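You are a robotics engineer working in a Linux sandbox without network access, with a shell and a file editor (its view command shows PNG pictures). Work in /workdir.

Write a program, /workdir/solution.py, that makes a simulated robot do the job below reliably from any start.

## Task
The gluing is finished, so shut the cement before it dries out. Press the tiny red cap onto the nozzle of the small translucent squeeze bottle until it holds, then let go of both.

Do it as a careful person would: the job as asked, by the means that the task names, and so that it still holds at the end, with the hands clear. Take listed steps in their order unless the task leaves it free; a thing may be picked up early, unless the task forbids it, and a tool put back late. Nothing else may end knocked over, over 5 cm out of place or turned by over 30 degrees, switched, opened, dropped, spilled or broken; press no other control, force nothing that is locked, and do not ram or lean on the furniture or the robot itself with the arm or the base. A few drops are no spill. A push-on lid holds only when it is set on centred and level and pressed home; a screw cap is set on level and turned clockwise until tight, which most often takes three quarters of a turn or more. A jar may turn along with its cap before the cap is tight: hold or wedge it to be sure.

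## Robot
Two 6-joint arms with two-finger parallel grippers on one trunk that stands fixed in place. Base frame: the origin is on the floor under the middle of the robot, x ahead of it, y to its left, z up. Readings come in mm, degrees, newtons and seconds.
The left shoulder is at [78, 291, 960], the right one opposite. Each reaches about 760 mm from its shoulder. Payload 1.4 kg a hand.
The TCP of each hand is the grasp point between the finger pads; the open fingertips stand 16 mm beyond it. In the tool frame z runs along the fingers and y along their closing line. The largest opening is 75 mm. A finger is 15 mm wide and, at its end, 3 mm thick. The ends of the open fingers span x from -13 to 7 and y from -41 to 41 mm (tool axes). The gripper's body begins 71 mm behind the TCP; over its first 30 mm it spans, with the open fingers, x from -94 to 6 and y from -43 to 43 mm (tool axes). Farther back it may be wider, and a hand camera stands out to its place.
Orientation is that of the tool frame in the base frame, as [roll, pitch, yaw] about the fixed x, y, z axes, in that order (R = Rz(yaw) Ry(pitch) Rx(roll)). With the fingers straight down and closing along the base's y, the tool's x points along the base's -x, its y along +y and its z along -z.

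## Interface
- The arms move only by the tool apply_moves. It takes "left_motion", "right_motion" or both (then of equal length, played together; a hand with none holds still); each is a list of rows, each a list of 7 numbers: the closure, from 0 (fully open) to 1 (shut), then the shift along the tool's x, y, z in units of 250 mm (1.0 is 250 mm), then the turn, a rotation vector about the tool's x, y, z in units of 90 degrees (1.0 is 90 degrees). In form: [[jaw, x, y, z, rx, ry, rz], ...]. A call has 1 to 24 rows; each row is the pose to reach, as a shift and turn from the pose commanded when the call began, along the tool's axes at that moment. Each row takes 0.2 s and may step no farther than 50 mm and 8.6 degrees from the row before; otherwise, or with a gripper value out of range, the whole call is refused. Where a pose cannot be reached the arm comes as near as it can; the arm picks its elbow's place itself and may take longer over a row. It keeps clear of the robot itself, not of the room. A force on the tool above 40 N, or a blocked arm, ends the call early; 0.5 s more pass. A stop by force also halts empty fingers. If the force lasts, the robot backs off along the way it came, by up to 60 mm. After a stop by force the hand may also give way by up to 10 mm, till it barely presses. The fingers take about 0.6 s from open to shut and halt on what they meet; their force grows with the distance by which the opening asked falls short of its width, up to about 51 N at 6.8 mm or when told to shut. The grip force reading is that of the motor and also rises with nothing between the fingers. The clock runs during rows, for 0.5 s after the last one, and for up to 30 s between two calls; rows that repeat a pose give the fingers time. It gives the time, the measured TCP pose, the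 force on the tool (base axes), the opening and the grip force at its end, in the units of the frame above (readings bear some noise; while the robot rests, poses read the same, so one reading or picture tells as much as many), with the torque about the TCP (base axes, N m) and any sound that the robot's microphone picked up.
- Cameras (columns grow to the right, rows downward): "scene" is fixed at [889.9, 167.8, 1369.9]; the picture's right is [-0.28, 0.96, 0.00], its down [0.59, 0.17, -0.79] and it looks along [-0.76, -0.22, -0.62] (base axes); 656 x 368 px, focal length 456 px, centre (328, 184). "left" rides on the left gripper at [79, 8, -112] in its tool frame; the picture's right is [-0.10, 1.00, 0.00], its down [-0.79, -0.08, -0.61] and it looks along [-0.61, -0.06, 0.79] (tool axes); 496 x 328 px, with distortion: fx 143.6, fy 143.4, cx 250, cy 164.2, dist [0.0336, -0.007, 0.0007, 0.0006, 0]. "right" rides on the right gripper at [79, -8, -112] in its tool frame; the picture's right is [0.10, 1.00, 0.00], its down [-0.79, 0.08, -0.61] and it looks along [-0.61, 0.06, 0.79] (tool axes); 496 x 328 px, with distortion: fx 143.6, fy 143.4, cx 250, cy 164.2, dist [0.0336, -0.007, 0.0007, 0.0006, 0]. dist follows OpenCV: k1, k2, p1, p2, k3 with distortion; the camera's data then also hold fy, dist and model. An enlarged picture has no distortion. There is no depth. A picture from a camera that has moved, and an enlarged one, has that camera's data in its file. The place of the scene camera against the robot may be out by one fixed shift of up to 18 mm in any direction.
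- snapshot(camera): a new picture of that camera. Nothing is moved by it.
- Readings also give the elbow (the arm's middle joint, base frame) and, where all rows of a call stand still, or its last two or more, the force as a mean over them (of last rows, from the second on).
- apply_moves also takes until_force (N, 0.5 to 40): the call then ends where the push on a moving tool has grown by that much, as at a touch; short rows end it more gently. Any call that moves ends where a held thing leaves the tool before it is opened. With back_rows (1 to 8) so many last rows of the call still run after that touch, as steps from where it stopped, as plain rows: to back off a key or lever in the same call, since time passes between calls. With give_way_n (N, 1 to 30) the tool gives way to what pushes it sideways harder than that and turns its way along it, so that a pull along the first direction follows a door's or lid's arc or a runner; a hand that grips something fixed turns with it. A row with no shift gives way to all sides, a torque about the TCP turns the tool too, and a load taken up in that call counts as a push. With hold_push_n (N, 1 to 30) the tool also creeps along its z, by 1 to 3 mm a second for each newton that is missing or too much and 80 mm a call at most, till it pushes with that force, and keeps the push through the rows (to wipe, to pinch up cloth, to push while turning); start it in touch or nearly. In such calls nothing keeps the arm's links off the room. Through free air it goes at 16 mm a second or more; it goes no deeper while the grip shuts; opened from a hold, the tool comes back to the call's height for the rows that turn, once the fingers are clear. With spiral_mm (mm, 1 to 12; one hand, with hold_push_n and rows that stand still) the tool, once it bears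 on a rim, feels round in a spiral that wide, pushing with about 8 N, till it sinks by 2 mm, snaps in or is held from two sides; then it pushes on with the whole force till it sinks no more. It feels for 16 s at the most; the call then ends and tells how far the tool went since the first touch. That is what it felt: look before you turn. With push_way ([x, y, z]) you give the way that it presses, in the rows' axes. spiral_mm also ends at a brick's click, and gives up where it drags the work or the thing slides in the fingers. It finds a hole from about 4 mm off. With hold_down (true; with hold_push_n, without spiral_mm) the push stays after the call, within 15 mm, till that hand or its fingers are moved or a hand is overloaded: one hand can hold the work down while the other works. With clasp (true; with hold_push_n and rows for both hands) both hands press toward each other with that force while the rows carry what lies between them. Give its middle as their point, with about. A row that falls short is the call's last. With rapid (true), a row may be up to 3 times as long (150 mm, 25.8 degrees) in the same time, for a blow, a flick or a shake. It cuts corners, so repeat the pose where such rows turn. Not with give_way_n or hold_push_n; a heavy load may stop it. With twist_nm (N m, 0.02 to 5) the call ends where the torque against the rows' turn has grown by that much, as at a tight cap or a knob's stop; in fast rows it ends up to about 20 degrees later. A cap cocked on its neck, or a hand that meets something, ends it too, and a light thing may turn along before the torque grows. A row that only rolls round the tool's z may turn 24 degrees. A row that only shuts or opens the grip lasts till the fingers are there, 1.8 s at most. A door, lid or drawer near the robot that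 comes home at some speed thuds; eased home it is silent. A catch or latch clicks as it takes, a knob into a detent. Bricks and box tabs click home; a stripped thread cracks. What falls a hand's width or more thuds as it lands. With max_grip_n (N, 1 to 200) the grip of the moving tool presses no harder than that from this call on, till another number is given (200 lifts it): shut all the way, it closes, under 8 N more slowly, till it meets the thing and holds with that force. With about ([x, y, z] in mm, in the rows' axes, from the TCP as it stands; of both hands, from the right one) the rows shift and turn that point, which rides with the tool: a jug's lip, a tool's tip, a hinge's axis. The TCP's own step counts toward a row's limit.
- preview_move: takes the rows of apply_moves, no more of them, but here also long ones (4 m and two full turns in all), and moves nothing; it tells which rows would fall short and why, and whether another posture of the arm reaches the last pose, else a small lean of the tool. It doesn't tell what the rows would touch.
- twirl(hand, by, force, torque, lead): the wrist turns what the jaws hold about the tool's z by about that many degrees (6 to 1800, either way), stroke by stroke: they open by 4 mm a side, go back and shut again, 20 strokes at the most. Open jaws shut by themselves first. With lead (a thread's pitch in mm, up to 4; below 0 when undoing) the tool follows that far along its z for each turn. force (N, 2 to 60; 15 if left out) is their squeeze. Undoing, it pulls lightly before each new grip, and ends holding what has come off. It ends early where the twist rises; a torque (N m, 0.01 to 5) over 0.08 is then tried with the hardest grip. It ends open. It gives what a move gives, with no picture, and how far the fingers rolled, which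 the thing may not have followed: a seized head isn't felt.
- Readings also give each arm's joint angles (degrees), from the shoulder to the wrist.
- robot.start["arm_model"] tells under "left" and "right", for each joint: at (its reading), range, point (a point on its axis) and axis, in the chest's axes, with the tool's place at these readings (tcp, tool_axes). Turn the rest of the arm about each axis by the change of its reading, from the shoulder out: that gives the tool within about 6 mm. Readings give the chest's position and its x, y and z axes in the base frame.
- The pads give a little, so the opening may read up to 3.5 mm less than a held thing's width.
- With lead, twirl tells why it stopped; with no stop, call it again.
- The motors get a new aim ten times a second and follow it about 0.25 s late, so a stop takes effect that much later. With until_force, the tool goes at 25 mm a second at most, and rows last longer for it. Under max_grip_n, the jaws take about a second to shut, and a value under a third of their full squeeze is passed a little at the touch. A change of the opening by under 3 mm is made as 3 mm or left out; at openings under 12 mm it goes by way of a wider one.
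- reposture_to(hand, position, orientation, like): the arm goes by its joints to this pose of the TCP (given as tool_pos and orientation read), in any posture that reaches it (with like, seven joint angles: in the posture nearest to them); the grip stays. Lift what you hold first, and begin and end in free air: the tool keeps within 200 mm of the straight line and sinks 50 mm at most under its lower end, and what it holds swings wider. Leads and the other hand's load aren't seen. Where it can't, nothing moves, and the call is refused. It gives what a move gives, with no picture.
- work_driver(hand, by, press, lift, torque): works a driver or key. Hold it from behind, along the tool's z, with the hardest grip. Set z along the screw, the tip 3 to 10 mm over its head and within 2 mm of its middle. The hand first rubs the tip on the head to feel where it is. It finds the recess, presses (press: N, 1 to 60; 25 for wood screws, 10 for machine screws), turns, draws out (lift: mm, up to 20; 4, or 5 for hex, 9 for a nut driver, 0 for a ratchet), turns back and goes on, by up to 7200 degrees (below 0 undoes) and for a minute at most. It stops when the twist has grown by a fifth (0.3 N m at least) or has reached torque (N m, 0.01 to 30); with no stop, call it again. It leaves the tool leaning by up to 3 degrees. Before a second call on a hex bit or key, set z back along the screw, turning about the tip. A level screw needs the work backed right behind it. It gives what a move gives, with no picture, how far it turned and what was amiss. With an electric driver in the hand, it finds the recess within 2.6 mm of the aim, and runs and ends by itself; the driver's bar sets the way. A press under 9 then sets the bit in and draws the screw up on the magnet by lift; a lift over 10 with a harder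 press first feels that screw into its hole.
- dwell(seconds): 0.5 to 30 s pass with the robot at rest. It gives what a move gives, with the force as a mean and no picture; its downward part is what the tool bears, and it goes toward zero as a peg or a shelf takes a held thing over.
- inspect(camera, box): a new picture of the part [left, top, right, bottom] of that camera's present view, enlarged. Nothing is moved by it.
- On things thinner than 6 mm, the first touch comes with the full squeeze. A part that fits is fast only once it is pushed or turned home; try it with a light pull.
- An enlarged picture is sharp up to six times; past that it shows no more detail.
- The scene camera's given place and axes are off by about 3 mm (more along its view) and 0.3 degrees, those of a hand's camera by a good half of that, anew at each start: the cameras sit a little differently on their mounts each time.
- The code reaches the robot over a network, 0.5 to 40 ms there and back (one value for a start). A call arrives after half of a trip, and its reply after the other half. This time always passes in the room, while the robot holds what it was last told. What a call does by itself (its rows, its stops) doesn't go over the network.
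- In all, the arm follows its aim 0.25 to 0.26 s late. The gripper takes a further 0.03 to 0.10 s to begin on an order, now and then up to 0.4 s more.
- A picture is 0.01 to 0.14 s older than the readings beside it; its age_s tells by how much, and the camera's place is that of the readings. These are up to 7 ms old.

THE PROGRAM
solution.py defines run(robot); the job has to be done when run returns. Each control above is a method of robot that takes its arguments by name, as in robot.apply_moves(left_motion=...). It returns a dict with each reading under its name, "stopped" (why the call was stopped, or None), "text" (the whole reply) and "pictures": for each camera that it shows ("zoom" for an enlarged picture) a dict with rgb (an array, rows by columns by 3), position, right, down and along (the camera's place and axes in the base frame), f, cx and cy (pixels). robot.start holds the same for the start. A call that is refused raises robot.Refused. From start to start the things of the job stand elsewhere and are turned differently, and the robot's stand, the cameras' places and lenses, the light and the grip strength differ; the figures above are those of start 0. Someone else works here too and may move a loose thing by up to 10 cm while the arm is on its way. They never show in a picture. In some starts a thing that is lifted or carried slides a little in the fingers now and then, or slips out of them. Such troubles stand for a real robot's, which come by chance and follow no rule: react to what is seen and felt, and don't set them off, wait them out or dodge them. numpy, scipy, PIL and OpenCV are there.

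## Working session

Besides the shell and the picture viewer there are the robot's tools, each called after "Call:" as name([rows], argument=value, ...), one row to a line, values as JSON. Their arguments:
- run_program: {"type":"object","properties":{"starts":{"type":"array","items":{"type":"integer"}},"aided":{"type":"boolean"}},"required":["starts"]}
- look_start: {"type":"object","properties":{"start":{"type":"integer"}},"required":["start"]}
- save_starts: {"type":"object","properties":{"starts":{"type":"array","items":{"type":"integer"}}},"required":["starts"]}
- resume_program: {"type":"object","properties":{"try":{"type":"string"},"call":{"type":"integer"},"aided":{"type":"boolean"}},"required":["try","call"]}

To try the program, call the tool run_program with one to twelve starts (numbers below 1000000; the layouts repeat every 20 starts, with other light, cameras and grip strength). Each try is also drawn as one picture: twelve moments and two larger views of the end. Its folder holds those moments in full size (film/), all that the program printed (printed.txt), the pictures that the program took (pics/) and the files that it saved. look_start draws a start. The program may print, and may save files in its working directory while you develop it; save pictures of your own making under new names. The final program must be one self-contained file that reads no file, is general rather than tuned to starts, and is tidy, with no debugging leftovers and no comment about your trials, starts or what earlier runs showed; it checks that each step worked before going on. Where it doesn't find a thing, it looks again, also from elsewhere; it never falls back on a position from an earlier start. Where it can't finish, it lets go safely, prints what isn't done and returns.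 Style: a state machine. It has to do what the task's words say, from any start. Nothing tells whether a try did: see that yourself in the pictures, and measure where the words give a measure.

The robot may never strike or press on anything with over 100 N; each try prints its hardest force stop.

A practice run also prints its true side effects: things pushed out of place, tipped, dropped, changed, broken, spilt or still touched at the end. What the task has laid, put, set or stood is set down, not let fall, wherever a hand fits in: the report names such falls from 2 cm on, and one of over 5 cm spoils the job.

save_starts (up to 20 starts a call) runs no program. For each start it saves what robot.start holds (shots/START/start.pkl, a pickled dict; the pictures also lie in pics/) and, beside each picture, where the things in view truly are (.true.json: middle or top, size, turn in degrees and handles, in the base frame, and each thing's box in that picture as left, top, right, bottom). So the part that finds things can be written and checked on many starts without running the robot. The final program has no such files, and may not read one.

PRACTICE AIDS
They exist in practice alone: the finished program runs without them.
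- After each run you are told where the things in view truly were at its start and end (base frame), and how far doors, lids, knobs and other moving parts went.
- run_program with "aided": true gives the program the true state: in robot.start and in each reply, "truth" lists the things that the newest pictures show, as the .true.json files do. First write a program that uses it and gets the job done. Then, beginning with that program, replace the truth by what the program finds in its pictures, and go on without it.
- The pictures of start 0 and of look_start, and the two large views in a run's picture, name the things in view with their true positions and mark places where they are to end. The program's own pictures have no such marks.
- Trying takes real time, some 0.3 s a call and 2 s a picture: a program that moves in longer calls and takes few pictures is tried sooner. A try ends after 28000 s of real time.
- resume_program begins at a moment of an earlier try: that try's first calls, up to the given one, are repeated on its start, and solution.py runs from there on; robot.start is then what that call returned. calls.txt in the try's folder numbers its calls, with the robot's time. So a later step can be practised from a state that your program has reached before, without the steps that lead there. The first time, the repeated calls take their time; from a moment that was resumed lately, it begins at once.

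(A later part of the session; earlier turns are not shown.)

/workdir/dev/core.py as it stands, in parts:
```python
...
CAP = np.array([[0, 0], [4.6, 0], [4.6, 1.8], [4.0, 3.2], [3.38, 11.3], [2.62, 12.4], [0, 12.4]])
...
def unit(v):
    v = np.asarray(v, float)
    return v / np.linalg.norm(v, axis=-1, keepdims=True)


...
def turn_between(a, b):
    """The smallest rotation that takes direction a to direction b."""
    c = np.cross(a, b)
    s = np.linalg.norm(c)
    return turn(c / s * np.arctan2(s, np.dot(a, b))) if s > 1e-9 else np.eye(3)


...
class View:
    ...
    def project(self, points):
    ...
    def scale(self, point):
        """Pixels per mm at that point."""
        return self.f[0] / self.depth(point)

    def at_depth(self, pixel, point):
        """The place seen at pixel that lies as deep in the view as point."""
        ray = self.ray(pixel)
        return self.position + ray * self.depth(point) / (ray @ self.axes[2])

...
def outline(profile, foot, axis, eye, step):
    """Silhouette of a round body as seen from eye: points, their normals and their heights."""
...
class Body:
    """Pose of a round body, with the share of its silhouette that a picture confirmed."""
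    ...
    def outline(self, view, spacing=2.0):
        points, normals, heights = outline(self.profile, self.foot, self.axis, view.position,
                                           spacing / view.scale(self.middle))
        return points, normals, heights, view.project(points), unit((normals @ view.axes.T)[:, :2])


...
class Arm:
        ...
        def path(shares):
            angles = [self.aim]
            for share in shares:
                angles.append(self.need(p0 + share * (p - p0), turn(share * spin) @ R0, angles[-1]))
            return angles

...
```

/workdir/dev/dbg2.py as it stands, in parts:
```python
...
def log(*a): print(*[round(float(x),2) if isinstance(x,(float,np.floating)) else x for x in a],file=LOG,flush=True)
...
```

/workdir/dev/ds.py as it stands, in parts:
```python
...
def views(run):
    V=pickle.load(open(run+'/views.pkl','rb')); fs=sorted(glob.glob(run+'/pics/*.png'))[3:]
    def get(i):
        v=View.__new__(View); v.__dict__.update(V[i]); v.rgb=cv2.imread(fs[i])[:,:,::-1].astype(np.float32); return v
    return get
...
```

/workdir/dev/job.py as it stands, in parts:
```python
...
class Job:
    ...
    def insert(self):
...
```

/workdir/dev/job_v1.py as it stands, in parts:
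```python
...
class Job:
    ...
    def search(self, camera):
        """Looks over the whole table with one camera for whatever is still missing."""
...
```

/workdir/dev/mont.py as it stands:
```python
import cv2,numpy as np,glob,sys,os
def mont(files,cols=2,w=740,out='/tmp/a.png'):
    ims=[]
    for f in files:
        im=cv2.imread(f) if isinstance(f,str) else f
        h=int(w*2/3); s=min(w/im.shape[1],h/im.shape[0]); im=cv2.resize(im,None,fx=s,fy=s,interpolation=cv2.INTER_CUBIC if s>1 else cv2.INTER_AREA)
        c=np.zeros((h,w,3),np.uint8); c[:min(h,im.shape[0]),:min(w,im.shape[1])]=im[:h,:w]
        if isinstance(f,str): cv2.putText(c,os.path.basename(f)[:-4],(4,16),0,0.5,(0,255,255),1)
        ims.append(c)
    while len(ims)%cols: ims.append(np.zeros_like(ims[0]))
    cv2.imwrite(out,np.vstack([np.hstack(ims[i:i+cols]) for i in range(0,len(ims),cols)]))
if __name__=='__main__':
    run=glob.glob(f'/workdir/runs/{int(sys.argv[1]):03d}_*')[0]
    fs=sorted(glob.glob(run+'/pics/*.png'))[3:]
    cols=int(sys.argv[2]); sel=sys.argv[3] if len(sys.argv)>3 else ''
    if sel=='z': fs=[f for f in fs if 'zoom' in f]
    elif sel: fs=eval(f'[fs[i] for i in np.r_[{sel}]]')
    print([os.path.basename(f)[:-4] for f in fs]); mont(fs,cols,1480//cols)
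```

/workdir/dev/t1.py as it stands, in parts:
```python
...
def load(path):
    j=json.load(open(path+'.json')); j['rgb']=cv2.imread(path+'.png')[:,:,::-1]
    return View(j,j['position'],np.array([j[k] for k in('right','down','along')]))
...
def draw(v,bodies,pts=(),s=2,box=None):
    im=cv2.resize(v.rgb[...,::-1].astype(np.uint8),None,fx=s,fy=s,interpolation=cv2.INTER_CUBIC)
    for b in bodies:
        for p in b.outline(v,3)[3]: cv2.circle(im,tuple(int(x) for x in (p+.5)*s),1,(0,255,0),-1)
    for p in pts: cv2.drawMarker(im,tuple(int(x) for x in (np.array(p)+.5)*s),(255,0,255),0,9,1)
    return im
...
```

```bash
cd /workdir; cat dev/dbg2.py dev/sum.sh dev/lg.sh dev/last.sh dev/pic.py dev/t1.py dev/ds.py dev/fake.py dev/t4.py; ls runs | tail -12; dev/lg.sh 27 19
```

```text
import pickle, time
np.set_printoptions(precision=2, suppress=True, linewidth=200, legacy='1.25')
LOG=open('log.txt','w')
def log(*a): print(*[round(float(x),2) if isinstance(x,(float,np.floating)) else x for x in a],file=LOG,flush=True)
def tr(r):
    return ' '.join(f"{t['name'][:3]}{t['centre']}t{t['tilt']}" for t in r.get('truth',[]) if 'cement' in t['name'] and 'dish' not in t['name'])
def st(a): return f"  > {a.side} t={a.reply['time']} p={a.reading('tool_pos')} F={a.reading('contact_force')} gap={a.reading('finger_gap')} gf={a.reading('gripper_force')} {tr(a.reply)}"
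def snd(r):
    return [l for l in r['text'].split('\n') if not l.startswith(('left','right','chest','time','truth'))] or ''
def bd(b): return 'None' if b is None else f"{b.foot} tilt{np.degrees(np.arcsin(b.axis[:2]))} m={b.match:.2f}"
VIEWS=[]
def keepview(v):
    d=dict(v.__dict__); d.pop('rgb'); VIEWS.append(d); pickle.dump(VIEWS,open('views.pkl','wb')); log('    pic',len(VIEWS)-1); return v
#!/bin/bash
# one line a start: states, setbacks
for d in $(ls -d /workdir/runs/$(printf %03d $((10#${1:-$(/workdir/dev/last.sh)})))_start* | sort -t t -k4 -n); do
echo "$(basename $d): g$(grep -c '^grasp' $d/log.txt) a$(grep -c '^align' $d/log.txt) i$(grep -c '^insert' $d/log.txt) $(grep '^press' $d/log.txt | tail -1 | cut -d' ' -f2)N $(grep '^VIEW' $d/log.txt | cut -d' ' -f2-5 | tr ' \n' ', ') $(grep '^verify' $d/log.txt | cut -d' ' -f2| tr '\n' ' ') $(grep -o "thud[^']*" $d/log.txt | tr '\n' ' ') $(grep '^SETBACK' $d/log.txt | cut -c9- | tr '\n' ';')"; done
#!/bin/bash
# lg.sh RUN START [from-regex] [n]
f=$(ls -d /workdir/runs/$(printf %03d $((10#$1)))_start$2)/log.txt
sed -n "/${3:-STATE}/,\$p" $f | grep -v "pic [0-9]\|viewpoint" | sed 's/\.0\([],]\)/\1/g; s/  */ /g; s/\[ /[/g; s/ \]/]/g; s/, /,/g' | head -n ${4:-200} | cut -c1-190
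ls /workdir/runs | tail -1 | cut -c1-3
# pic.py COLS RUN_START:idx,idx ... (indices as in log.txt; negative from the end)
import sys,glob,cv2,numpy as np
from mont import mont
ims=[]
for a in sys.argv[2:]:
    r,idx=a.split(':',1); n,s=r.split('_'); fs=sorted(glob.glob(f'/workdir/runs/{int(n):03d}_start{s}/pics/*.png'))[3:]
    for i in eval(f'np.r_[{idx}]'):
        im=cv2.imread(fs[i]); cv2.putText(im,f'{r}:{i%len(fs)}',(4,24),0,0.8,(0,255,255),2); ims.append(im)
c=int(sys.argv[1]); mont(ims,c,1480//c)
import sys,json,glob,time
exec(open('dev/core.py').read())
np.set_printoptions(precision=2,suppress=True,linewidth=160)
def load(path):
    j=json.load(open(path+'.json')); j['rgb']=cv2.imread(path+'.png')[:,:,::-1]
    return View(j,j['position'],np.array([j[k] for k in('right','down','along')]))
def truth(s):
    return {t['name'].split()[0]:np.array(t['centre']) for t in json.load(open(f'shots/{s}/pics/000_scene.true.json'))['things']}
def draw(v,bodies,pts=(),s=2,box=None):
    im=cv2.resize(v.rgb[...,::-1].astype(np.uint8),None,fx=s,fy=s,interpolation=cv2.INTER_CUBIC)
    for b in bodies:
        for p in b.outline(v,3)[3]: cv2.circle(im,tuple(int(x) for x in (p+.5)*s),1,(0,255,0),-1)
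    for p in pts: cv2.drawMarker(im,tuple(int(x) for x in (np.array(p)+.5)*s),(255,0,255),0,9,1)
    return im
if __name__=='__main__':
  for s in range(20):
    v=load(f'shots/{s}/pics/000_scene'); t=time.time()
    c=spot_bottles(v,np.array([500,0,750.]),400,4)
    print(s,truth(s)['squeeze'][:2],[(f[:2].astype(int).tolist(),round(float(x),2)) for f,x in c[:4]],round(time.time()-t,2))
# data set of hand-camera zooms that show the whole bottle, with the true foot
import pickle,re,glob,os
exec(open('dev/t1.py').read().split("if __name__")[0])
def views(run):
    V=pickle.load(open(run+'/views.pkl','rb')); fs=sorted(glob.glob(run+'/pics/*.png'))[3:]
    def get(i):
        v=View.__new__(View); v.__dict__.update(V[i]); v.rgb=cv2.imread(fs[i])[:,:,::-1].astype(np.float32); return v
    return get
def bottleset(pat):
    out=[]
    for run in sorted(glob.glob(pat)):
        if not os.path.exists(run+'/views.pkl'): continue
        get=views(run); L=open(run+'/log.txt').read().split('\n'); foot=None; pic=None; done=set()
        for l in L:
            m=re.search(r'squ\[(.*?)\]',l)
            if m: foot=np.array(eval(m.group(1)),float); foot[2]=750; break
        for l in L:
            m=re.search(r'squ\[(.*?)\]',l)
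            if m: foot=np.array(eval(m.group(1)),float); foot[2]=750
            if l.startswith('    pic'): pic=int(l.split()[1])
            if l.startswith('   bottle') and pic not in done and foot is not None:
                done.add(pic); out.append((f"{os.path.basename(run)[1:].replace('start','')}:{pic}",l.split()[1],get(pic),foot))
    return out
import pickle
class Fake:
    def __init__(s,n): s.start=pickle.load(open(f'shots/{n}/start.pkl','rb'))
exec(open('dev/t1.py').read().split("if __name__")[0]); exec(open('dev/job.py').read()); sys.path.insert(0,'dev'); from fake import Fake
import re
def log(*a):
    if a[0]=='plan': print(s,job.bottle.foot[:2],job.cap.foot[:2],a[1])
for s in range(20):
    job=Job(Fake(s)); T=truth(s); job.bottle=Body(BOTTLE,[*T['squeeze'][:2],750])
    if 'red' in T: c=T['red'][:2]
    else:
        v=load(f'shots/{s}/pics/000_scene'); c=min(red_patches(v,lambda px:v.at_height(px,756)),key=lambda p:np.linalg.norm(p-WORK_AREA))[:2]
    job.cap=Body(CAP,[*c,750]); t=time.time(); job.plan()
print(time.time()-t)
024_start15
025_start15
026_start2
027_start10
027_start12
027_start13
027_start15
027_start19
027_start3
027_start4
027_start5
027_start9
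STATE survey
 bottle scene 0.89 [440.47 -72.88 747.24] tilt[0.04 -0.14] m=0.94
 bore 0.72 [-0.05 0.6]
survey None [442.56 -73.67 750.] tilt[0. 0.] m=0.93
 > right t=3.3 p=[261.5 -299.8 999.6] F=[2.5 1.2 1.3] gap=75.0 gf=0.1 squ[435,-76,791]t0 
 > left t=7.4 p=[260.8 300.1 999.2] F=[2.7 -1.2 1.8] gap=75.0 gf=0.0 squ[435,-76,791]t0 
survey None [442.56 -73.67 750.] tilt[0. 0.] m=0.93
 > right t=11.0 p=[423.7 -125.5 910.9] F=[-2.7 -2.7 -1.] gap=75.0 gf=0.0 squ[435,-76,791]t0 
survey None [442.56 -73.67 750.] tilt[0. 0.] m=0.93
 > right t=13.3 p=[300.1 -67.8 908.7] F=[2.8 1.3 0.9] gap=75.0 gf=0.0 squ[435,-76,791]t0 red[573,-120,756]t0 
 cap right [564.51 -124.07 729.81] tilt[2.95 -2.08] m=1.00
survey [564.51 -124.07 750.] tilt[0. 0.] m=1.00 [442.56 -73.67 750.] tilt[0. 0.] m=0.93
STATE plan
plan [0.2 0. 19.21 34. 0. 50.01 85.65 107.79]
STATE approach
 > right t=16.8 p=[402.3 -180.1 910.2] F=[-2.6 -0.7 -0.6] gap=75.0 gf=0.0 squ[435,-76,791]t0 red[573,-120,756]t0 
fingers [-0.12 -0.01 0.44]
 > right t=19.2 p=[523.9 -137. 891.1] F=[-4.6 -1.3 -1.2] gap=22.2 gf=0.0 squ[435,-76,791]t0 red[573,-120,756]t0 
 cap right [572.91 -114.81 742.7] tilt[2.64 -2.5] m=1.00
 bottle scene 0.24 [589.99 141.44 708.69] tilt[-1.86 -3.88] m=0.28
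 bottle scene 0.71 [437.24 -71.76 743.59] tilt[0.26 0.5] m=0.77
 bore 0.02 [-1.75 -0.51]
STATE grasp
 > right t=22.6 p=[568. -117.5 804.6] F=[-4.4 -3. 1.1] gap=22.2 gf=0.0 squ[435,-76,791]t0 red[573,-120,756]t0 
 cap right [570.91 -116.91 747.11] tilt[3.06 -2.4] m=1.00
 > right t=25.8 p=[570.3 -118.7 783.4] F=[0.3 1.3 0.1] gap=22.2 gf=0.2 squ[435,-76,791]t0 red[573,-120,756]t0 
 cap right [571.55 -119.85 748.43] tilt[2.47 -2.69] m=1.00
grasp [-2.34 -3.57 -15.97] [-1.1 -0.86 -3.32]
 > right t=28.8 p=[569.6 -121.9 767.1] F=[2.3 1.4 1.1] gap=22.2 gf=0.1 squ[435,-76,791]t0 red[573,-120,756]t0 
 cap right [572.6 -120.59 747.92] tilt[1.78 -2.88] m=0.98
grasp [0.03 -0.92 -0.2] [-1.65 -0.89 -2.97]
 > right t=30.6 p=[567.1 -122. 765.9] F=[-2.3 -1.5 0.8] gap=0.0 gf=28.7 squ[435,-76,791]t0 red[427,-219,754]t96 
 > right t=32.1 p=[562.6 -123.7 782.] F=[0. 0.4 -1.9] gap=0.0 gf=29.1 squ[435,-76,791]t0 red[421,-218,754]t96 
SETBACK the cap isn't in the fingers
STATE recover
 > right t=33.3 p=[563.2 -123.9 782.8] F=[0.5 0.3 -2.5] gap=21.9 gf=0.1 squ[435,-76,791]t0 red[421,-218,754]t96 
 > right t=36.0 p=[565.8 -122.4 879.4] F=[0.6 -0.4 -2.] gap=21.9 gf=0.0 squ[435,-76,791]t0 red[421,-218,754]t96 
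STATE survey
 bottle scene 0.24 [589.45 141.79 708.75] tilt[-3.07 -1.68] m=0.31
 bottle scene 0.22 [491.38 203.12 759.19] tilt[1.14 4.54] m=0.40
 bottle scene 0.32 [448.5 161.01 773.56] tilt[5.93 1.04] m=0.42
 cap scene [432.18 -214.82 746.02] tilt[1.47 3.74] m=0.21
survey None None
 > right t=41.2 p=[262.5 -297.8 998.8] F=[2.6 0.3 1.2] gap=21.9 gf=0.1 squ[435,-76,791]t0 red[421,-218,754]t96 
 bottle scene 0.89 [440.44 -72.92 747.23] tilt[0.08 -0.11] m=0.93
 bore 0.74 [-0.08 0.58]
 cap scene [435.06 -214.61 748.74] tilt[0.27 1.06] m=0.13
survey None [442.56 -73.7 750.] tilt[0. 0.] m=0.91
 > right t=45.2 p=[423.2 -125.5 911.6] F=[-4.4 -2.2 0.] gap=21.9 gf=0.1 squ[435,-76,791]t0 red[421,-218,754]t96 
 cap right [409.36 -209.07 745.26] tilt[-0.68 0.56] m=0.16
survey None [442.56 -73.7 750.] tilt[0. 0.] m=0.91
 > right t=47.7 p=[299. -68.2 909.] F=[3. 2.1 0.2] gap=21.9 gf=0.1 squ[435,-76,791]t0 red[421,-218,754]t96 
 cap right [393.22 -211.7 749.15] tilt[0.76 2.64] m=0.21
survey None [442.56 -73.7 750.] tilt[0. 0.] m=0.91
 > right t=52.1 p=[455.8 -29. 913.3] F=[-2.8 -0.4 1.] gap=21.9 gf=0.1 squ[435,-76,791]t0 red[421,-218,754]t96 
survey None [442.56 -73.7 750.] tilt[0. 0.] m=0.91
 > right t=55.0 p=[414.2 -136.3 923.8] F=[3.5 2.3 1.1] gap=21.9 gf=0.0 squ[435,-76,791]t0 red[421,-218,754]t96 
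 > right t=58.0 p=[335.3 -224. 909.3] F=[2.5 1.9 0.4] gap=21.9 gf=0.0 squ[435,-76,791]t0 red[421,-218,754]t96 
 cap right [400.09 -217.79 765.04] tilt[-1.06 4.68] m=0.16
survey None [442.56 -73.7 750.] tilt[0. 0.] m=0.91
 > right t=62.0 p=[258.8 -299.2 995.7] F=[-0.5 1.5 -2.] gap=21.9 gf=0.1 squ[435,-76,791]t0 red[421,-218,754]t96 
 > left t=65.6 p=[424.9 127.3 911.9] F=[-2.3 1. 1.] gap=0.0 gf=41.4 squ[435,-76,791]t0 red[421,-218,754]t96 
 cap left [404.97 -184.06 747.09] tilt[-0.69 0.41] m=0.23
survey None [442.56 -73.7 750.] tilt[0. 0.] m=0.91
 > left t=68.0 p=[299.6 67.9 908.5] F=[3.3 -2. 0.6] gap=0.0 gf=41.9 squ[435,-76,791]t0 red[421,-218,754]t96 
survey None [442.56 -73.7 750.] tilt[0. 0.] m=0.91
 > left t=72.3 p=[455.6 29.9 913.5] F=[-4.3 2. -0.2] gap=0.0 gf=41.7 squ[435,-76,791]t0 red[421,-218,754]t96 
 cap left [413.78 -197.47 737.2] tilt[-13.39 2.1] m=0.56
survey None [442.56 -73.7 750.] tilt[0. 0.] m=0.91
 > left t=75.4 p=[414.1 135.1 924.3] F=[3.9 -2.7 1.9] gap=0.0 gf=41.5 squ[435,-76,791]t0 red[421,-218,754]t96 
 > left t=78.3 p=[335.9 224.4 910.6] F=[3.5 -2.1 0.2] gap=0.0 gf=40.8 squ[435,-76,791]t0 red[421,-218,754]t96 
 cap left [393.01 -164.59 751.38] tilt[-0.24 0.26] m=0.20
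survey None [442.56 -73.7 750.] tilt[0. 0.] m=0.91
 > left t=82.3 p=[260.1 299.3 996.3] F=[-0.8 -0.6 -2.2] gap=0.0 gf=41.5 squ[435,-76,791]t0 red[421,-218,754]t96 
STATE give_up
 > right t=83.5 p=[259.3 -299. 996.4] F=[0.8 -0.4 -0.2] gap=39.9 gf=0.0 squ[435,-76,791]t0 red[421,-218,754]t96 
```

```bash
cd /workdir; grep -n "pic\|^grasp\|cap right" runs/027_start19/log.txt | head -40; cat runs/027_start19/calls.txt | head -30 | cut -c1-200; ls runs/027_start19 runs/027_start19/film
```

```text
2:    pic 0
3:    pic 1
6:    pic 2
10:    pic 3
13:    pic 4
16:    pic 5
17:    pic 6
18:   cap right [ 564.51 -124.07  729.81] tilt[ 2.95 -2.08] m=1.00
24:    pic 7
27:    pic 8
28:   cap right [ 572.91 -114.81  742.7 ] tilt[ 2.64 -2.5 ] m=1.00
29:    pic 9
30:    pic 10
32:    pic 11
37:    pic 12
38:   cap right [ 570.91 -116.91  747.11] tilt[ 3.06 -2.4 ] m=1.00
40:    pic 13
41:   cap right [ 571.55 -119.85  748.43] tilt[ 2.47 -2.69] m=1.00
42:grasp [ -2.34  -3.57 -15.97] [-1.1  -0.86 -3.32]
44:    pic 14
45:   cap right [ 572.6  -120.59  747.92] tilt[ 1.78 -2.88] m=0.98
46:grasp [ 0.03 -0.92 -0.2 ] [-1.65 -0.89 -2.97]
54:    pic 15
55:    pic 16
57:    pic 17
59:    pic 18
61:    pic 19
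62:    pic 20
66:    pic 21
67:    pic 22
70:    pic 23
71:    pic 24
73:    pic 25
76:    pic 26
77:    pic 27
78:   cap right [ 409.36 -209.07  745.26] tilt[-0.68  0.56] m=0.16
81:    pic 28
82:    pic 29
83:   cap right [ 393.22 -211.7   749.15] tilt[0.76 2.64] m=0.21
86:    pic 30
1 0.0 s snapshot
2 0.1 s inspect
3 0.5 s snapshot
4 3.3 s apply_moves
5 7.4 s apply_moves
6 7.4 s snapshot
7 11.0 s apply_moves
8 11.0 s snapshot
9 13.3 s apply_moves
10 13.4 s snapshot
11 13.4 s inspect
12 16.8 s apply_moves
13 16.8 s inspect
14 19.2 s apply_moves
15 19.2 s inspect
16 19.3 s snapshot
17 19.3 s inspect
18 19.6 s inspect
19 22.6 s apply_moves
20 22.7 s inspect
21 25.8 s apply_moves
22 25.9 s inspect
23 28.8 s apply_moves
24 28.8 s inspect
25 30.6 s apply_moves
26 32.1 s apply_moves
27 33.3 s apply_moves
28 36.0 s apply_moves
29 36.0 s snapshot
30 36.1 s inspect
runs/027_start19:
calls.txt
film
film.png
log.txt
pics
printed.txt
solution.py
views.pkl

runs/027_start19/film:
00_0s.png
01_1s.png
02_7s.png
03_13s.png
04_19s.png
05_32s.png
06_37s.png
07_42s.png
08_55s.png
09_62s.png
10_75s.png
11_83s.png
```

```bash
cd /workdir; python3 dev/pic.py 3 27_19:7,12,13,14,27,29
```

```text
(no output)
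```

View /tmp/a.png

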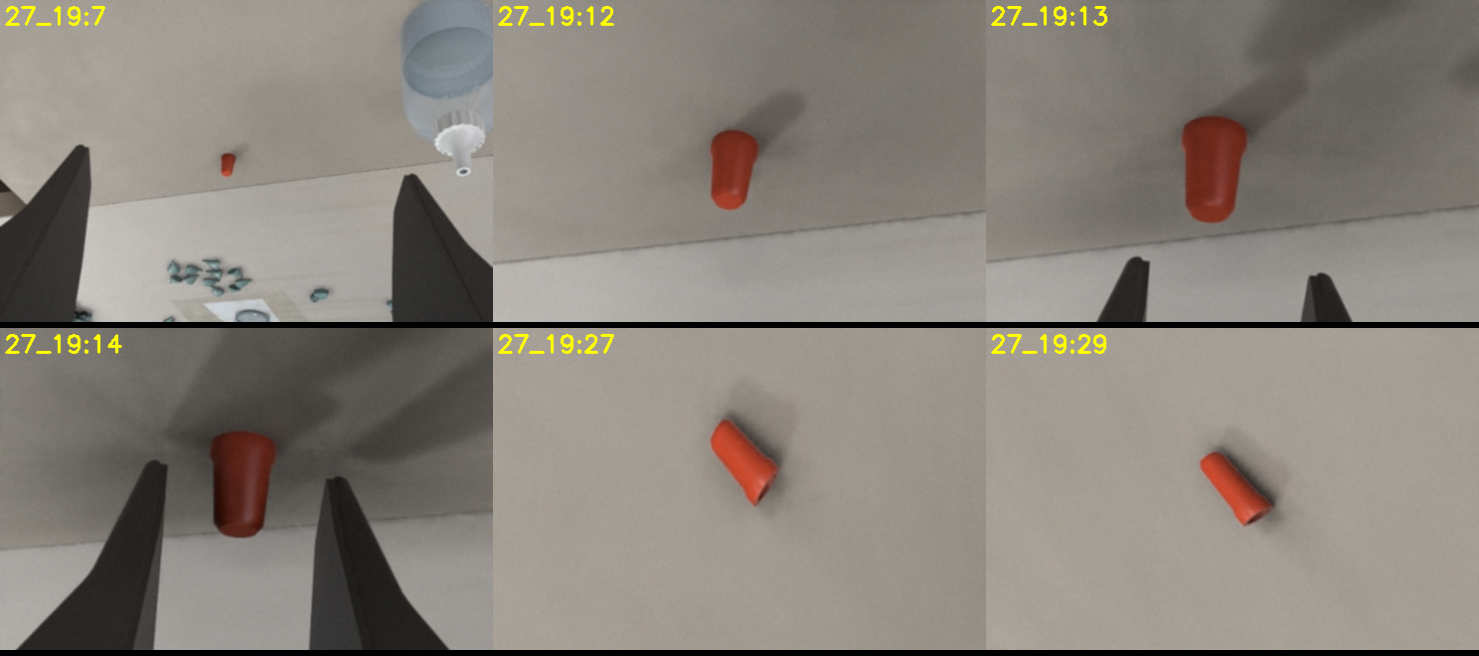

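```bash
cd /workdir; cat > dev/g1.py <<'E'
import glob,re,sys,numpy as np
np.set_printoptions(precision=1,suppress=True)
for f in sorted(glob.glob(sys.argv[1]+'/log.txt')):
    L=[l for l in open(f) if l.startswith(('  >','grasp','hold','plan'))]
    P=lambda l:np.array(re.search(r'p=\[(.*?)\]',l).group(1).split(),float)
    for i,l in enumerate(L):
        if l.startswith('plan'): pl=l[6:].strip(' ]\n').split()
        if l.startswith('grasp') and i+3<len(L) and L[i+1].startswith('  >') and not L[i+2].startswith('grasp'):
            try:
                print(f.split('/')[1],'lean',pl[3],'sw',pl[4],'err',l[6:].split(']')[0]+']','drift',P(L[i+1])-P(L[i-1]),re.search(r'gap=\S+ gf=\S+',L[i+1]).group(0),' '.join(L[i+3].split()[:11]) if L[i+3].startswith('hold') else 'LOST')
            except Exception as e: pass
E
python3 dev/g1.py 'runs/02[0-9]*' | sed 's/  */ /g;s/\[ /[/g' | cut -c1-200
```

```text
020_start13 lean 22, sw 0, err 0 [1.22 -0.33 -0.14] drift [-0.5 -0.1 -0.4] gap=7.8 gf=31.8 hold [5.15 -0.04 17.07] [-1.24 0.23 -0.99] 4.48 [567.65
020_start2 lean 34, sw 0, err 0 [0.37 -0.7 0.31] drift [-1.4 -0.4 -1.3] gap=7.8 gf=37.6 hold [5.05 0.16 15.43] [-2.47 0.85 -1.85] 1.61 [569.11 -51.74
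020_start5 lean 34, sw 0, err 0 [0.52 0.48 0.39] drift [-0.6 -1.6 -0.3] gap=7.2 gf=36.7 hold [6.1 -0.04 16.98] [-1.13 -0.57 -0.42] 3.45 [566.8
020_start6 lean 34, sw 0, err 0 [-0.66 0.41 0.03] drift [-1.1 -0.1 -0.9] gap=7.3 gf=39.1 hold [7.62 -0.01 16.57] [-0.75 -0.41 -0.46] 1.6 [534.12 -84.37
027_start10 lean 34. sw 0. err [-0.2 -0.57 0.52] drift [1.3 0.8 -0.2] gap=7.3 gf=32.0 hold [7.68 -0.21 16.68] [-0.09 0.28 -0.36] 2.69 [604.03 -82.8
027_start12 lean 34. sw 0. err [0.88 -1.09 0.14] drift [0.3 0.1 0.4] gap=7.2 gf=43.1 hold [6.38 -0.06 17.26] [-0.89 0.97 -0.58] 3.4 [566.89
027_start12 lean 34. sw 0. err [0.51 -0.42 0.69] drift [0. 0. 0.] gap=7.2 gf=42.8 hold [6.98 -0.25 16.94] [-0.32 0.11 -0.27] 4.53 [568.65
027_start13 lean 22. sw -10. err [1.31 -1.29 0.95] drift [0.3 -0.5 -0.4] gap=7.8 gf=40.3 hold [5.48 -0.13 16.65] [-0.5 1.14 -0.59] 6.04 [568.67
027_start15 lean 28. sw 10. err [-1.71 0.03 -0.01] drift [-1.3 -0.4 -2. ] gap=7.6 gf=26.8 hold [7.52 -0.07 15.42] [-1.89 -0.09 -1.33] 3.1 [606.92 -90.49
027_start19 lean 34. sw 0. err [0.03 -0.92 -0.2 ] drift [-2.5 -0.1 -1.2] gap=0.0 gf=28.7 LOST
027_start3 lean 52. sw 50. err [-0.88 0.21 0.32] drift [-0.1 -0.2 0.9] gap=6.2 gf=25.8 hold [9.87 -0.16 16.06] [0.63 -0.47 -0.09] 4.77 [607.24
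027_start4 lean 34. sw 0. err [-0.52 0.35 0.25] drift [-2.5 -0.7 -1.9] gap=7.7 gf=23.2 hold [5.9 -0.05 15.61] [-2.32 -0.42 -1.51] 2.15 [533.93 -10.83
027_start5 lean 34. sw 0. err [0.86 0.98 -0.42] drift [0. 0. 0.] gap=6.8 gf=46.0 hold [7.01 -0.22 17.87] [-0.52 -1.23 -0.59] 2.01 [567.33
027_start9 lean 52. sw 0. err [-0.18 0.64 0.26] drift [-0.4 0.4 -1.3] gap=7.4 gf=22.3 hold [7.51 -0.11 15.86] [-1.17 -0.69 -1.01] 2.61 [599.75 -88.65
```

```bash
cd /workdir; python3 - <<'E'
import json
for s in range(60):
    T=json.load(open(f'shots/{s}/pics/000_scene.true.json'))['things']
    d={t['name'].split()[0]:t for t in T if 'cement' in t['name']}
    print(s,*[(k,d[k]['size'],d[k]['centre']) for k in ('red','squeeze') if k in d]) if s<24 else None
E
cat runs/027_start19/printed.txt | head; python3 -c "
import json;print(json.load(open('/workdir/shots/0/pics/000_scene.true.json'))['things'][:2])"
```

```text
0 ('red', [9.0, 9.0, 12.0], [573.0, -49.0, 756.0]) ('squeeze', [42.0, 42.0, 83.0], [337.0, 43.0, 791.0])
1 ('red', [9.0, 9.0, 12.0], [573.0, -49.0, 756.0]) ('squeeze', [42.0, 42.0, 83.0], [409.0, -22.0, 791.0])
2 ('squeeze', [42.0, 42.0, 83.0], [475.0, 2.0, 791.0])
3 ('red', [9.0, 9.0, 12.0], [608.0, -14.0, 756.0]) ('squeeze', [42.0, 42.0, 83.0], [556.0, 19.0, 791.0])
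4 ('squeeze', [42.0, 42.0, 83.0], [342.0, 26.0, 791.0])
5 ('squeeze', [42.0, 42.0, 83.0], [368.0, 53.0, 791.0])
6 ('red', [9.0, 9.0, 12.0], [537.0, -85.0, 756.0]) ('squeeze', [42.0, 42.0, 83.0], [414.0, -19.0, 791.0])
7 ('squeeze', [42.0, 42.0, 83.0], [419.0, 18.0, 791.0])
8 ('red', [9.0, 9.0, 12.0], [643.0, -49.0, 756.0]) ('squeeze', [42.0, 42.0, 83.0], [639.0, 30.0, 791.0])
9 ('red', [9.0, 9.0, 12.0], [608.0, -85.0, 756.0]) ('squeeze', [42.0, 42.0, 83.0], [613.0, 101.0, 791.0])
10 ('red', [9.0, 9.0, 12.0], [608.0, -85.0, 756.0]) ('squeeze', [42.0, 42.0, 83.0], [363.0, 30.0, 791.0])
11 ('red', [9.0, 9.0, 12.0], [537.0, -85.0, 756.0]) ('squeeze', [42.0, 42.0, 83.0], [384.0, -9.0, 791.0])
12 ('red', [9.0, 9.0, 12.0], [573.0, -120.0, 756.0]) ('squeeze', [42.0, 42.0, 83.0], [466.0, 8.0, 791.0])
13 ('red', [9.0, 9.0, 12.0], [573.0, -120.0, 756.0]) ('squeeze', [42.0, 42.0, 83.0], [513.0, -103.0, 791.0])
14 ('red', [9.0, 9.0, 12.0], [537.0, -85.0, 756.0]) ('squeeze', [42.0, 42.0, 83.0], [512.0, -7.0, 791.0])
15 ('red', [9.0, 9.0, 12.0], [608.0, -85.0, 756.0]) ('squeeze', [42.0, 42.0, 83.0], [530.0, -102.0, 791.0])
16 ('red', [9.0, 9.0, 12.0], [537.0, -85.0, 756.0]) ('squeeze', [42.0, 42.0, 83.0], [523.0, -14.0, 791.0])
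17 ('squeeze', [42.0, 42.0, 83.0], [423.0, 38.0, 791.0])
18 ('squeeze', [42.0, 42.0, 83.0], [320.0, 127.0, 791.0])
19 ('squeeze', [42.0, 42.0, 83.0], [435.0, -76.0, 791.0])
20 ('red', [9.0, 9.0, 12.0], [573.0, -49.0, 756.0]) ('squeeze', [42.0, 42.0, 83.0], [337.0, 43.0, 791.0])
21 ('red', [9.0, 9.0, 12.0], [573.0, -49.0, 756.0]) ('squeeze', [42.0, 42.0, 83.0], [409.0, -22.0, 791.0])
22 ('red', [9.0, 9.0, 12.0], [573.0, -49.0, 756.0]) ('squeeze', [42.0, 42.0, 83.0], [475.0, 1.0, 791.0])
23 ('squeeze', [42.0, 42.0, 83.0], [556.0, 19.0, 791.0])
Setback in grasp: the cap isn't in the fingers.
The cap can't be found.
Not done: the cap isn't pressed onto the bottle.
[{'name': 'squeeze bottle of plastic cement', 'centre': [337.0, 43.0, 791.0], 'size': [42.0, 42.0, 83.0], 'yaw': 175.0, 'tilt': 0, 'foot_top_z': [750.0, 833.0], 'box': [343, 223, 367, 266]}, {'name': 'square yellow-rimmed tray', 'centre': [469.0, 346.0, 760.0], 'size': [255.0, 260.0, 20.0], 'yaw': -42.0, 'tilt': 0, 'foot_top_z': [750.0, 770.0], 'box': [418, 269, 655, 368]}]
```

```bash
cd /workdir; for s in 3 4 5 10 12 13 15; do echo $s $(grep -B12 -m1 "^insert" runs/027_start$s/log.txt | grep -E "pic" | tr -s ' ' | tr '\n' ' ') $(grep '^hold' runs/027_start$s/log.txt | tail -2 | head -1 | cut -c1-26); done; grep -B32 -m1 "^insert" runs/027_start5/log.txt | cut -c1-100 | head -24
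```

```text
3 pic 27 pic 28 hold [10.21 0.14 16.1 ] [
4 pic 36 pic 37 hold [ 5.81 -0.09 15.83] [
5 pic 26 pic 27 hold [ 6.95 -0.1 17.97] [
10 pic 24 pic 25 hold [ 9.05 0.01 17.52] [
12 pic 35 pic 36 hold [ 8.11 -0.21 17.96] [
13 pic 24 pic 25 hold [ 5.17 -0.01 16.99] [
15 pic 26 pic 27 hold [ 7.41 -0.03 15.71] [
    pic 22
    pic 23
   track 0.7 [364.68  65.64 758.38] tilt[-0.59 -4.48] m=0.91
      bore 0.15 [-0.04 -0.84]
   track 0.84 [382.37  42.14 766.19] tilt[-5.77  3.22] m=0.80
      bore 0.2 [-0.71  0.01]
hold [ 6.93 -0.11 18.  ] [-0.04  0.01  0.09] 0.66 [364.47  59.78 843.4 ] tilt[-0.   -4.77] m=0.72
   side 0.74 [375.21  44.84 851.51] tilt[-5.44  2.46] m=0.77
   offset [-0.31 -0.44  3.97] misfit [ 0.   -0.05  0.    0.05]
align [-0.31 -0.44  3.97] [-0.84 -1.02] 0.68 [0.42 1.03 0.65]
  > right t=53.0 p=[363.4  56.2 863.1] F=[-1.5 -1.4  1. ] gap=6.8 gf=46.1 squ[368.0, 53.0, 791.0]t0 
    pic 24
    pic 25
   track 0.73 [365.65  64.93 757.89] tilt[-0.67 -4.64] m=0.96
      bore 0.4 [ 0.05 -0.25]
   track 0.84 [382.15  42.39 766.42] tilt[-5.83  3.15] m=0.81
      bore 0.31 [-0.14 -0.08]
hold [ 6.95 -0.1  17.97] [ 0.02  0.02 -0.04] 0.51 [365.83  60.75 844.54] tilt[ 0.19 -4.56] m=0.70
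   side 0.73 [375.42  47.04 853.12] tilt[-5.19  2.77] m=0.77
   offset [0.16 1.39 5.37] misfit [-0.    0.14 -0.01 -0.14]
align [0.16 1.39 5.37] [-0.6   0.56] 0.94 [-0.45  0.3  -0.23]
STATE insert
  > right t=56.7 p=[362.5  55.5 853.2] F=[-1.  -0.7  3.4] gap=6.8 gf=45.9 squ[368.0, 53.0, 791.0]t0 
    pic 26
```

```bash
cd /workdir; python3 dev/pic.py 4 27_3:25,26 27_4:34,35 27_5:24,25 27_10:22,23 27_13:22,23 27_15:24,25
```

```text
(no output)
```

View /tmp/a.png

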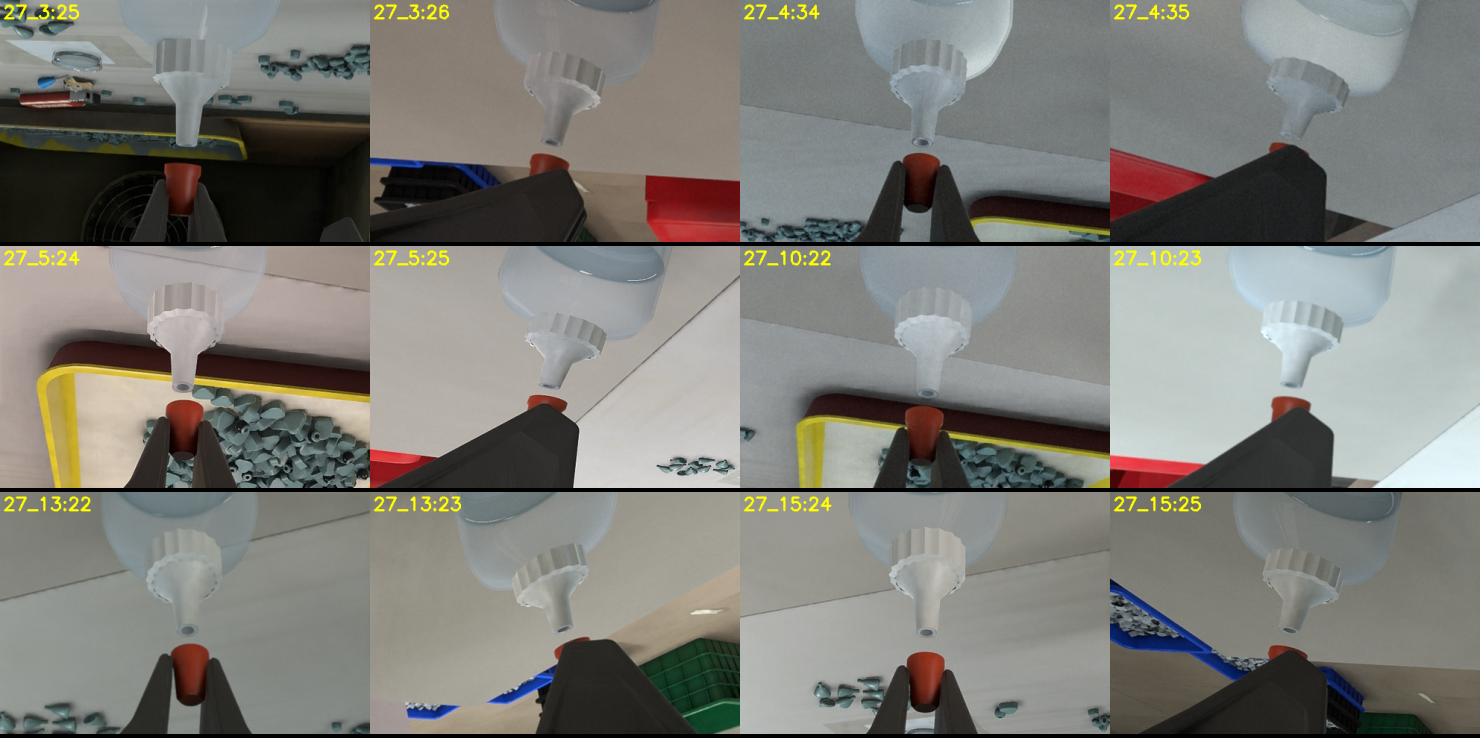

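```bash
cd /workdir; cat > dev/g2.py <<'E'
exec(open('dev/ds.py').read()); sys.path.insert(0,'dev'); from mont import mont
num=lambda s:np.array(s.split(),float)
ims=[]
for run in sys.argv[1:]:
    r,s=run.split('_'); d=f'runs/{int(r):03d}_start{s}'; get=views(d); L=open(d+'/log.txt').read().split('\n')
    k=[i for i,l in enumerate(L) if l.startswith('STATE insert')][0]; L=L[:k]
    pics=[int(l.split()[1]) for l in L if l.startswith('    pic')][-2:]
    hold=[l for l in L if l.startswith('hold')][-1]; held=num(re.findall(r'\[(.*?)\]',hold)[0])
    side=[l for l in L if l.startswith('   side')][-1]; foot=num(re.findall(r'\[(.*?)\]',side)[0])
    tr=[l for l in L if l.startswith('   track')][-2:]
    ax=[unit(np.r_[np.sin(np.radians(num(re.findall(r'\[(.*?)\]',l)[1]))),1]) for l in tr]
    who=[l for l in L if l.startswith('  >')][-1].split()[1]; gap=float(re.search(r'gap=(\S+)',[l for l in L if l.startswith('  >')][-1]).group(1))
    g=1 if who=='right' else -1
    cam=np.array([[.1*g,1,0],[-.79,.08*g,-.61],[-.61,.06*g,.79]])
    v0,v1=get(pics[0]),get(pics[1]); R=Rotation.from_matrix((np.linalg.inv(cam)@v0.axes).T).as_matrix()
    R=turn_between(*ax)@R
    # the cap at the nozzle's depth
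    tip=num(re.findall(r'\[(.*?)\]',tr[1])[0])+82.6*ax[1]; foot=v1.at_depth(v1.project(foot),tip+5*ax[1])
    p=foot-R@held
    sg=np.sign((v1.position-p)@R[:,1])
    F=np.array([[6.6,0,-20],[6.6,0,14],[-3.2,0,16.4],[-22,0,1]]); im=cv2.resize(v1.rgb[...,::-1].astype(np.uint8),None,fx=4,fy=4,interpolation=cv2.INTER_CUBIC)
    im=np.clip(255*(im/255.)**.6,0,255).astype(np.uint8)
    for dy,col in ((0,(0,255,0)),(2.7,(255,255,0))):
        px=(v1.project(p+(F+[0,sg*(gap/2+dy),0])@R.T)+.5)*4
        cv2.polylines(im,[px.astype(np.int32)],False,col,1)
    for q in Body(CAP,foot,ax[1]).outline(v1,3)[3]: cv2.circle(im,tuple(int(x) for x in (q+.5)*4),1,(0,255,255),-1)
    c=((v1.project(foot+4*ax[1])+.5)*4).astype(int); h=int(12*4*v1.scale(foot)); im=cv2.copyMakeBorder(im,400,400,400,400,0)[c[1]+400-h:c[1]+400+h,c[0]+400-h:c[0]+400+h]
    im=cv2.resize(im,(480,480)); cv2.putText(im,run,(4,24),0,.8,(0,255,255),2); ims.append(im)
mont(ims,4,370)
E
python3 dev/g2.py 27_3 27_4 27_5 27_10 27_12 27_13 27_15
```

```text
(no output)
```

View /tmp/a.png

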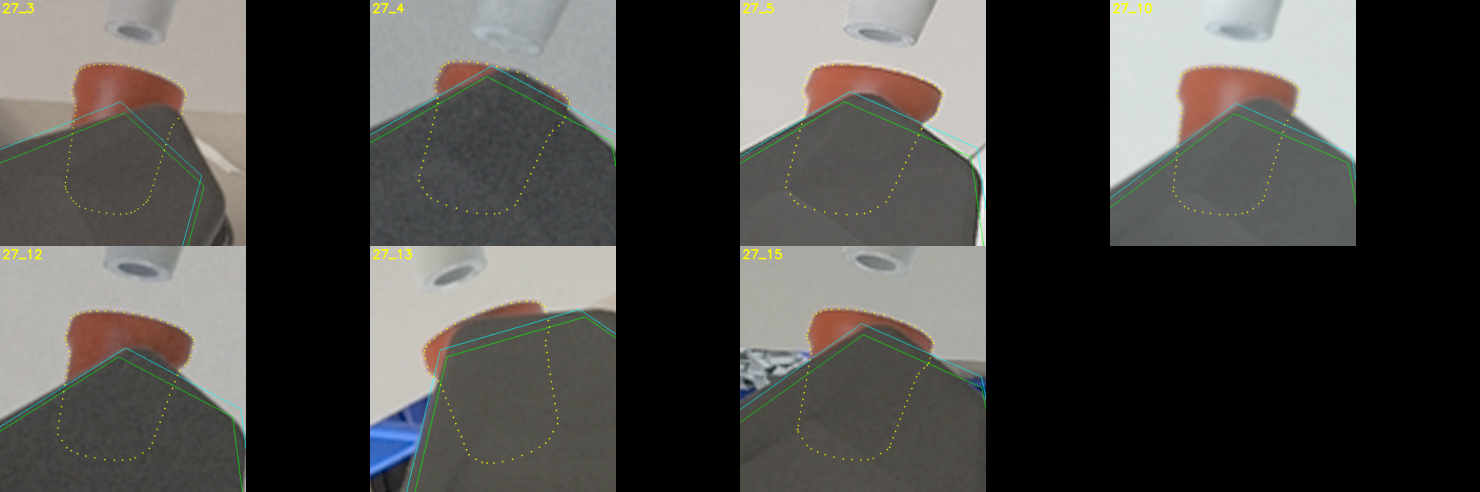

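```bash
cd /workdir; grep -B3 "^hold" runs/027_start12/log.txt | grep "pic\|hold" | cut -c1-130 | head -20; dev/lg.sh 27 3 "STATE press" 22;  dev/lg.sh 27 15 "STATE press" 16
```

```text
    pic 11
hold [ 6.38 -0.06 17.26] [-0.89  0.97 -0.58] 3.4 [ 566.89 -124.53  759.15] tilt[ 2.76 -5.5 ] m=0.65
    pic 12
hold [ 7.79  0.06 18.32] [1.41 0.12 1.06] 0.26 [449.32  -5.39 874.09] tilt[1.19 0.25] m=0.34
    pic 23
hold [ 6.98 -0.25 16.94] [-0.32  0.11 -0.27] 4.53 [ 568.65 -125.95  759.08] tilt[1.65 2.03] m=0.72
    pic 24
hold [ 7.25 -0.2  17.14] [0.27 0.05 0.2 ] 2.72 [451.92  -6.64 876.48] tilt[ 2.3  -1.51] m=0.74
hold [ 8.03 -0.21 18.  ] [ 0.78 -0.01  0.87] 1.38 [462.28   5.09 844.52] tilt[ 1.68 -4.14] m=0.77
hold [ 8.04 -0.25 17.98] [ 0.01 -0.04 -0.03] 0.47 [469.64   5.58 836.34] tilt[ 1.47 -3.78] m=0.79
hold [ 8.11 -0.21 17.96] [ 0.07  0.03 -0.02] 1.09 [468.02   4.22 836.91] tilt[ 2.7  -3.83] m=0.80
hold [ 8.19 -0.24 17.86] [ 0.08 -0.03 -0.1 ] 1.51 [466.92   3.78 826.39] tilt[ 3.16 -1.87] m=0.73
STATE press
 > right t=65.1 p=[557.3 14.4 836.6] F=[-2.8 -1.5 5.2] gap=6.2 gf=22.9 squ[556,18,791]t0 red[556,18,835]t3 
press 3 [-0.3 0.1 -0.8]
 > right t=67.1 p=[557. 13.8 835.5] F=[-2.7 -1.2 7.8] gap=6.2 gf=22.7 squ[556,18,791]t0 red[556,18,835]t3 
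press 6 [-0.6 -0.5 -1.9]
 > right t=69.5 p=[560.1 15.9 838.9] F=[0.6 0.8 0.1] gap=6.2 gf=23.2 squ[560,21,794]t3 red[558,20,836]t4 ['heard: snap','stops so far: 1','stopped in row 7 (right hand): the arm was blocked;
SETBACK the right arm stopped short
STATE recover
STATE release
 > right t=70.4 p=[559.1 15.3 837.4] F=[-0.6 0.4 -1.2] gap=6.2 gf=23.1 squ[559,20,792]t3 red[557,19,835]t3 ['stops so far: 1'] 
 > right t=71.5 p=[558.7 15. 837.] F=[0.2 0.1 -0.2] gap=40.2 gf=0.1 squ[560,22,791]t0 red[560,22,834]t0 ['stops so far: 1'] 
 > right t=73.2 p=[555.3 12.4 860.8] F=[-1.2 -0.1 -2.5] gap=40.2 gf=0.1 squ[560,22,791]t0 red[560,22,834]t0 ['stops so far: 1'] 
STATE verify
 bottle left 0.79 [564.63 15.62 752.22] tilt[-2.25 -0.14] m=0.91
 bore 0.04 [1.81 1.59]
 cap left [561.41 15.41 829.17] tilt[-2.52 -0.35] m=1.00
verify 0.77 [-0.24 0.12 -0.73]
 > left t=75.0 p=[585.8 129.4 882.9] F=[-0.1 -1.4 -2.3] gap=0.0 gf=42.1 squ[560,22,791]t0 red[560,22,834]t0 ['stops so far: 1'] 
 > left t=79.7 p=[261.6 295.8 998.9] F=[2.6 0.5 2.4] gap=0.0 gf=43.3 squ[560,22,791]t0 red[560,22,834]t0 ['stops so far: 1'] 
 > right t=81.0 p=[555.4 12.9 872.8] F=[-0.9 -0.9 -2.4] gap=40.2 gf=0.1 squ[560,22,791]t0 red[560,22,834]t0 ['stops so far: 1'] 
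 > right t=84.9 p=[460.3 -182.9 934.4] F=[3.5 2. 0.] gap=40.2 gf=0.0 squ[560,22,791]t0 red[560,22,834]t0 ['stops so far: 1'] 
 > right t=88.8 p=[263.4 -299.1 1003.5] F=[2.5 0.8 0.1] gap=40.2 gf=0.1 squ[560,22,791]t0 red[560,22,834]t0 ['stops so far: 1'] 
STATE press
 > right t=64.0 p=[531.4 -107.6 838.] F=[-1.8 -1.7 4.7] gap=7.6 gf=26.8 squ[530,-102,791]t0 red[531,-102,835]t2 
press 3 [0.4 0.2 -0.6]
 > right t=65.9 p=[531.2 -107.4 837.6] F=[-2.2 -0.1 7.8] gap=7.6 gf=27.2 squ[531,-102,791]t0 red[531,-101,835]t1 
press 6 [0.2 0.4 -1.]
 > right t=67.8 p=[530.5 -108.3 836.1] F=[0.1 0.1 11.5] gap=7.6 gf=26.4 squ[531,-101,791]t0 red[531,-101,834]t1 ['heard: snap'] 
press 9 [-0.5 -0.5 -2.5]
 > right t=70.6 p=[532.9 -107.3 837.8] F=[4.4 0.8 2.] gap=7.6 gf=27.2 squ[531,-101,792]t1 red[532,-101,834]t1 
STATE release
 > right t=71.5 p=[533.9 -106.4 838.1] F=[0. -0.7 0.3] gap=7.6 gf=27.4 squ[533,-100,792]t1 red[533,-101,835]t2 
 > right t=72.6 p=[533.8 -106.4 838.] F=[1.4 0.4 0.1] gap=39.6 gf=0.0 squ[534,-100,791]t0 red[534,-100,834]t0 
 > right t=74.3 p=[531.2 -107.7 870.4] F=[-0.8 -0.5 -1.8] gap=39.6 gf=0.1 squ[534,-100,791]t0 red[534,-100,834]t0 
STATE verify
 bottle left 0.77 [534.17 -98.79 749.31] tilt[0.55 0.22] m=0.93
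 bore 0.01 [1.14 1.76]
 cap left [534.78 -98.74 826.25] tilt[0.28 -0.68] m=1.00
```

```bash
cd /workdir; grep -m1 "stopped in row" runs/027_start3/log.txt | cut -c150-700; cat > dev/g3.py <<'E'
exec(open('dev/ds.py').read()); sys.path.insert(0,'dev'); from mont import mont
num=lambda s:np.array(s.split(),float)
def holds(d):
    out=[];L=open(d+'/log.txt').read().split('\n'); pics=[]
    for i,l in enumerate(L):
        if l.startswith('    pic'): pics.append(int(l.split()[1]))
        if l.startswith('hold'):
            b=re.findall(r'\[(.*?)\]',l); t=np.sin(np.radians(num(b[3])))
            out.append((pics[-1] if L[i-1].startswith('    pic') else pics[-2],Body(CAP,num(b[2]),np.r_[t,np.sqrt(1-t@t)],float(l.split('m=')[1]))))
    return out
if __name__=='__main__':
  ims=[]
  for a in sys.argv[1:]:
    run,k=a.split(':'); r,s=run.split('_'); d=f'runs/{int(r):03d}_start{s}'; get=views(d); H=holds(d)
    for j in eval(f'np.r_[{k}]'):
        pic,cap=H[j]; v=get(pic); im=draw(v,[cap],s=3); im=np.clip(255*(im/255.)**.6,0,255).astype(np.uint8)
        c=((v.project(cap.middle)+.5)*3).astype(int); h=int(11*3*v.scale(cap.foot)); im=cv2.copyMakeBorder(im,400,400,400,400,0)[c[1]+400-h:c[1]+400+h,c[0]+400-h:c[0]+400+h]
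        im=cv2.resize(im,(370,370)); cv2.putText(im,f'{run}:{j} {cap.match}',(4,24),0,.7,(0,255,255),2); ims.append(im)
  mont(ims,4,370)
E
python3 dev/g3.py 27_12:0,1,3,4 27_10:0,1,2 27_3:2
```

```text
far: 1', 'stopped in row 7 (right hand): the arm was blocked; the commanded pose is now the measured one'] stopped in row 7 (right hand): the arm was blocked; the commanded pose is now the measured one
```

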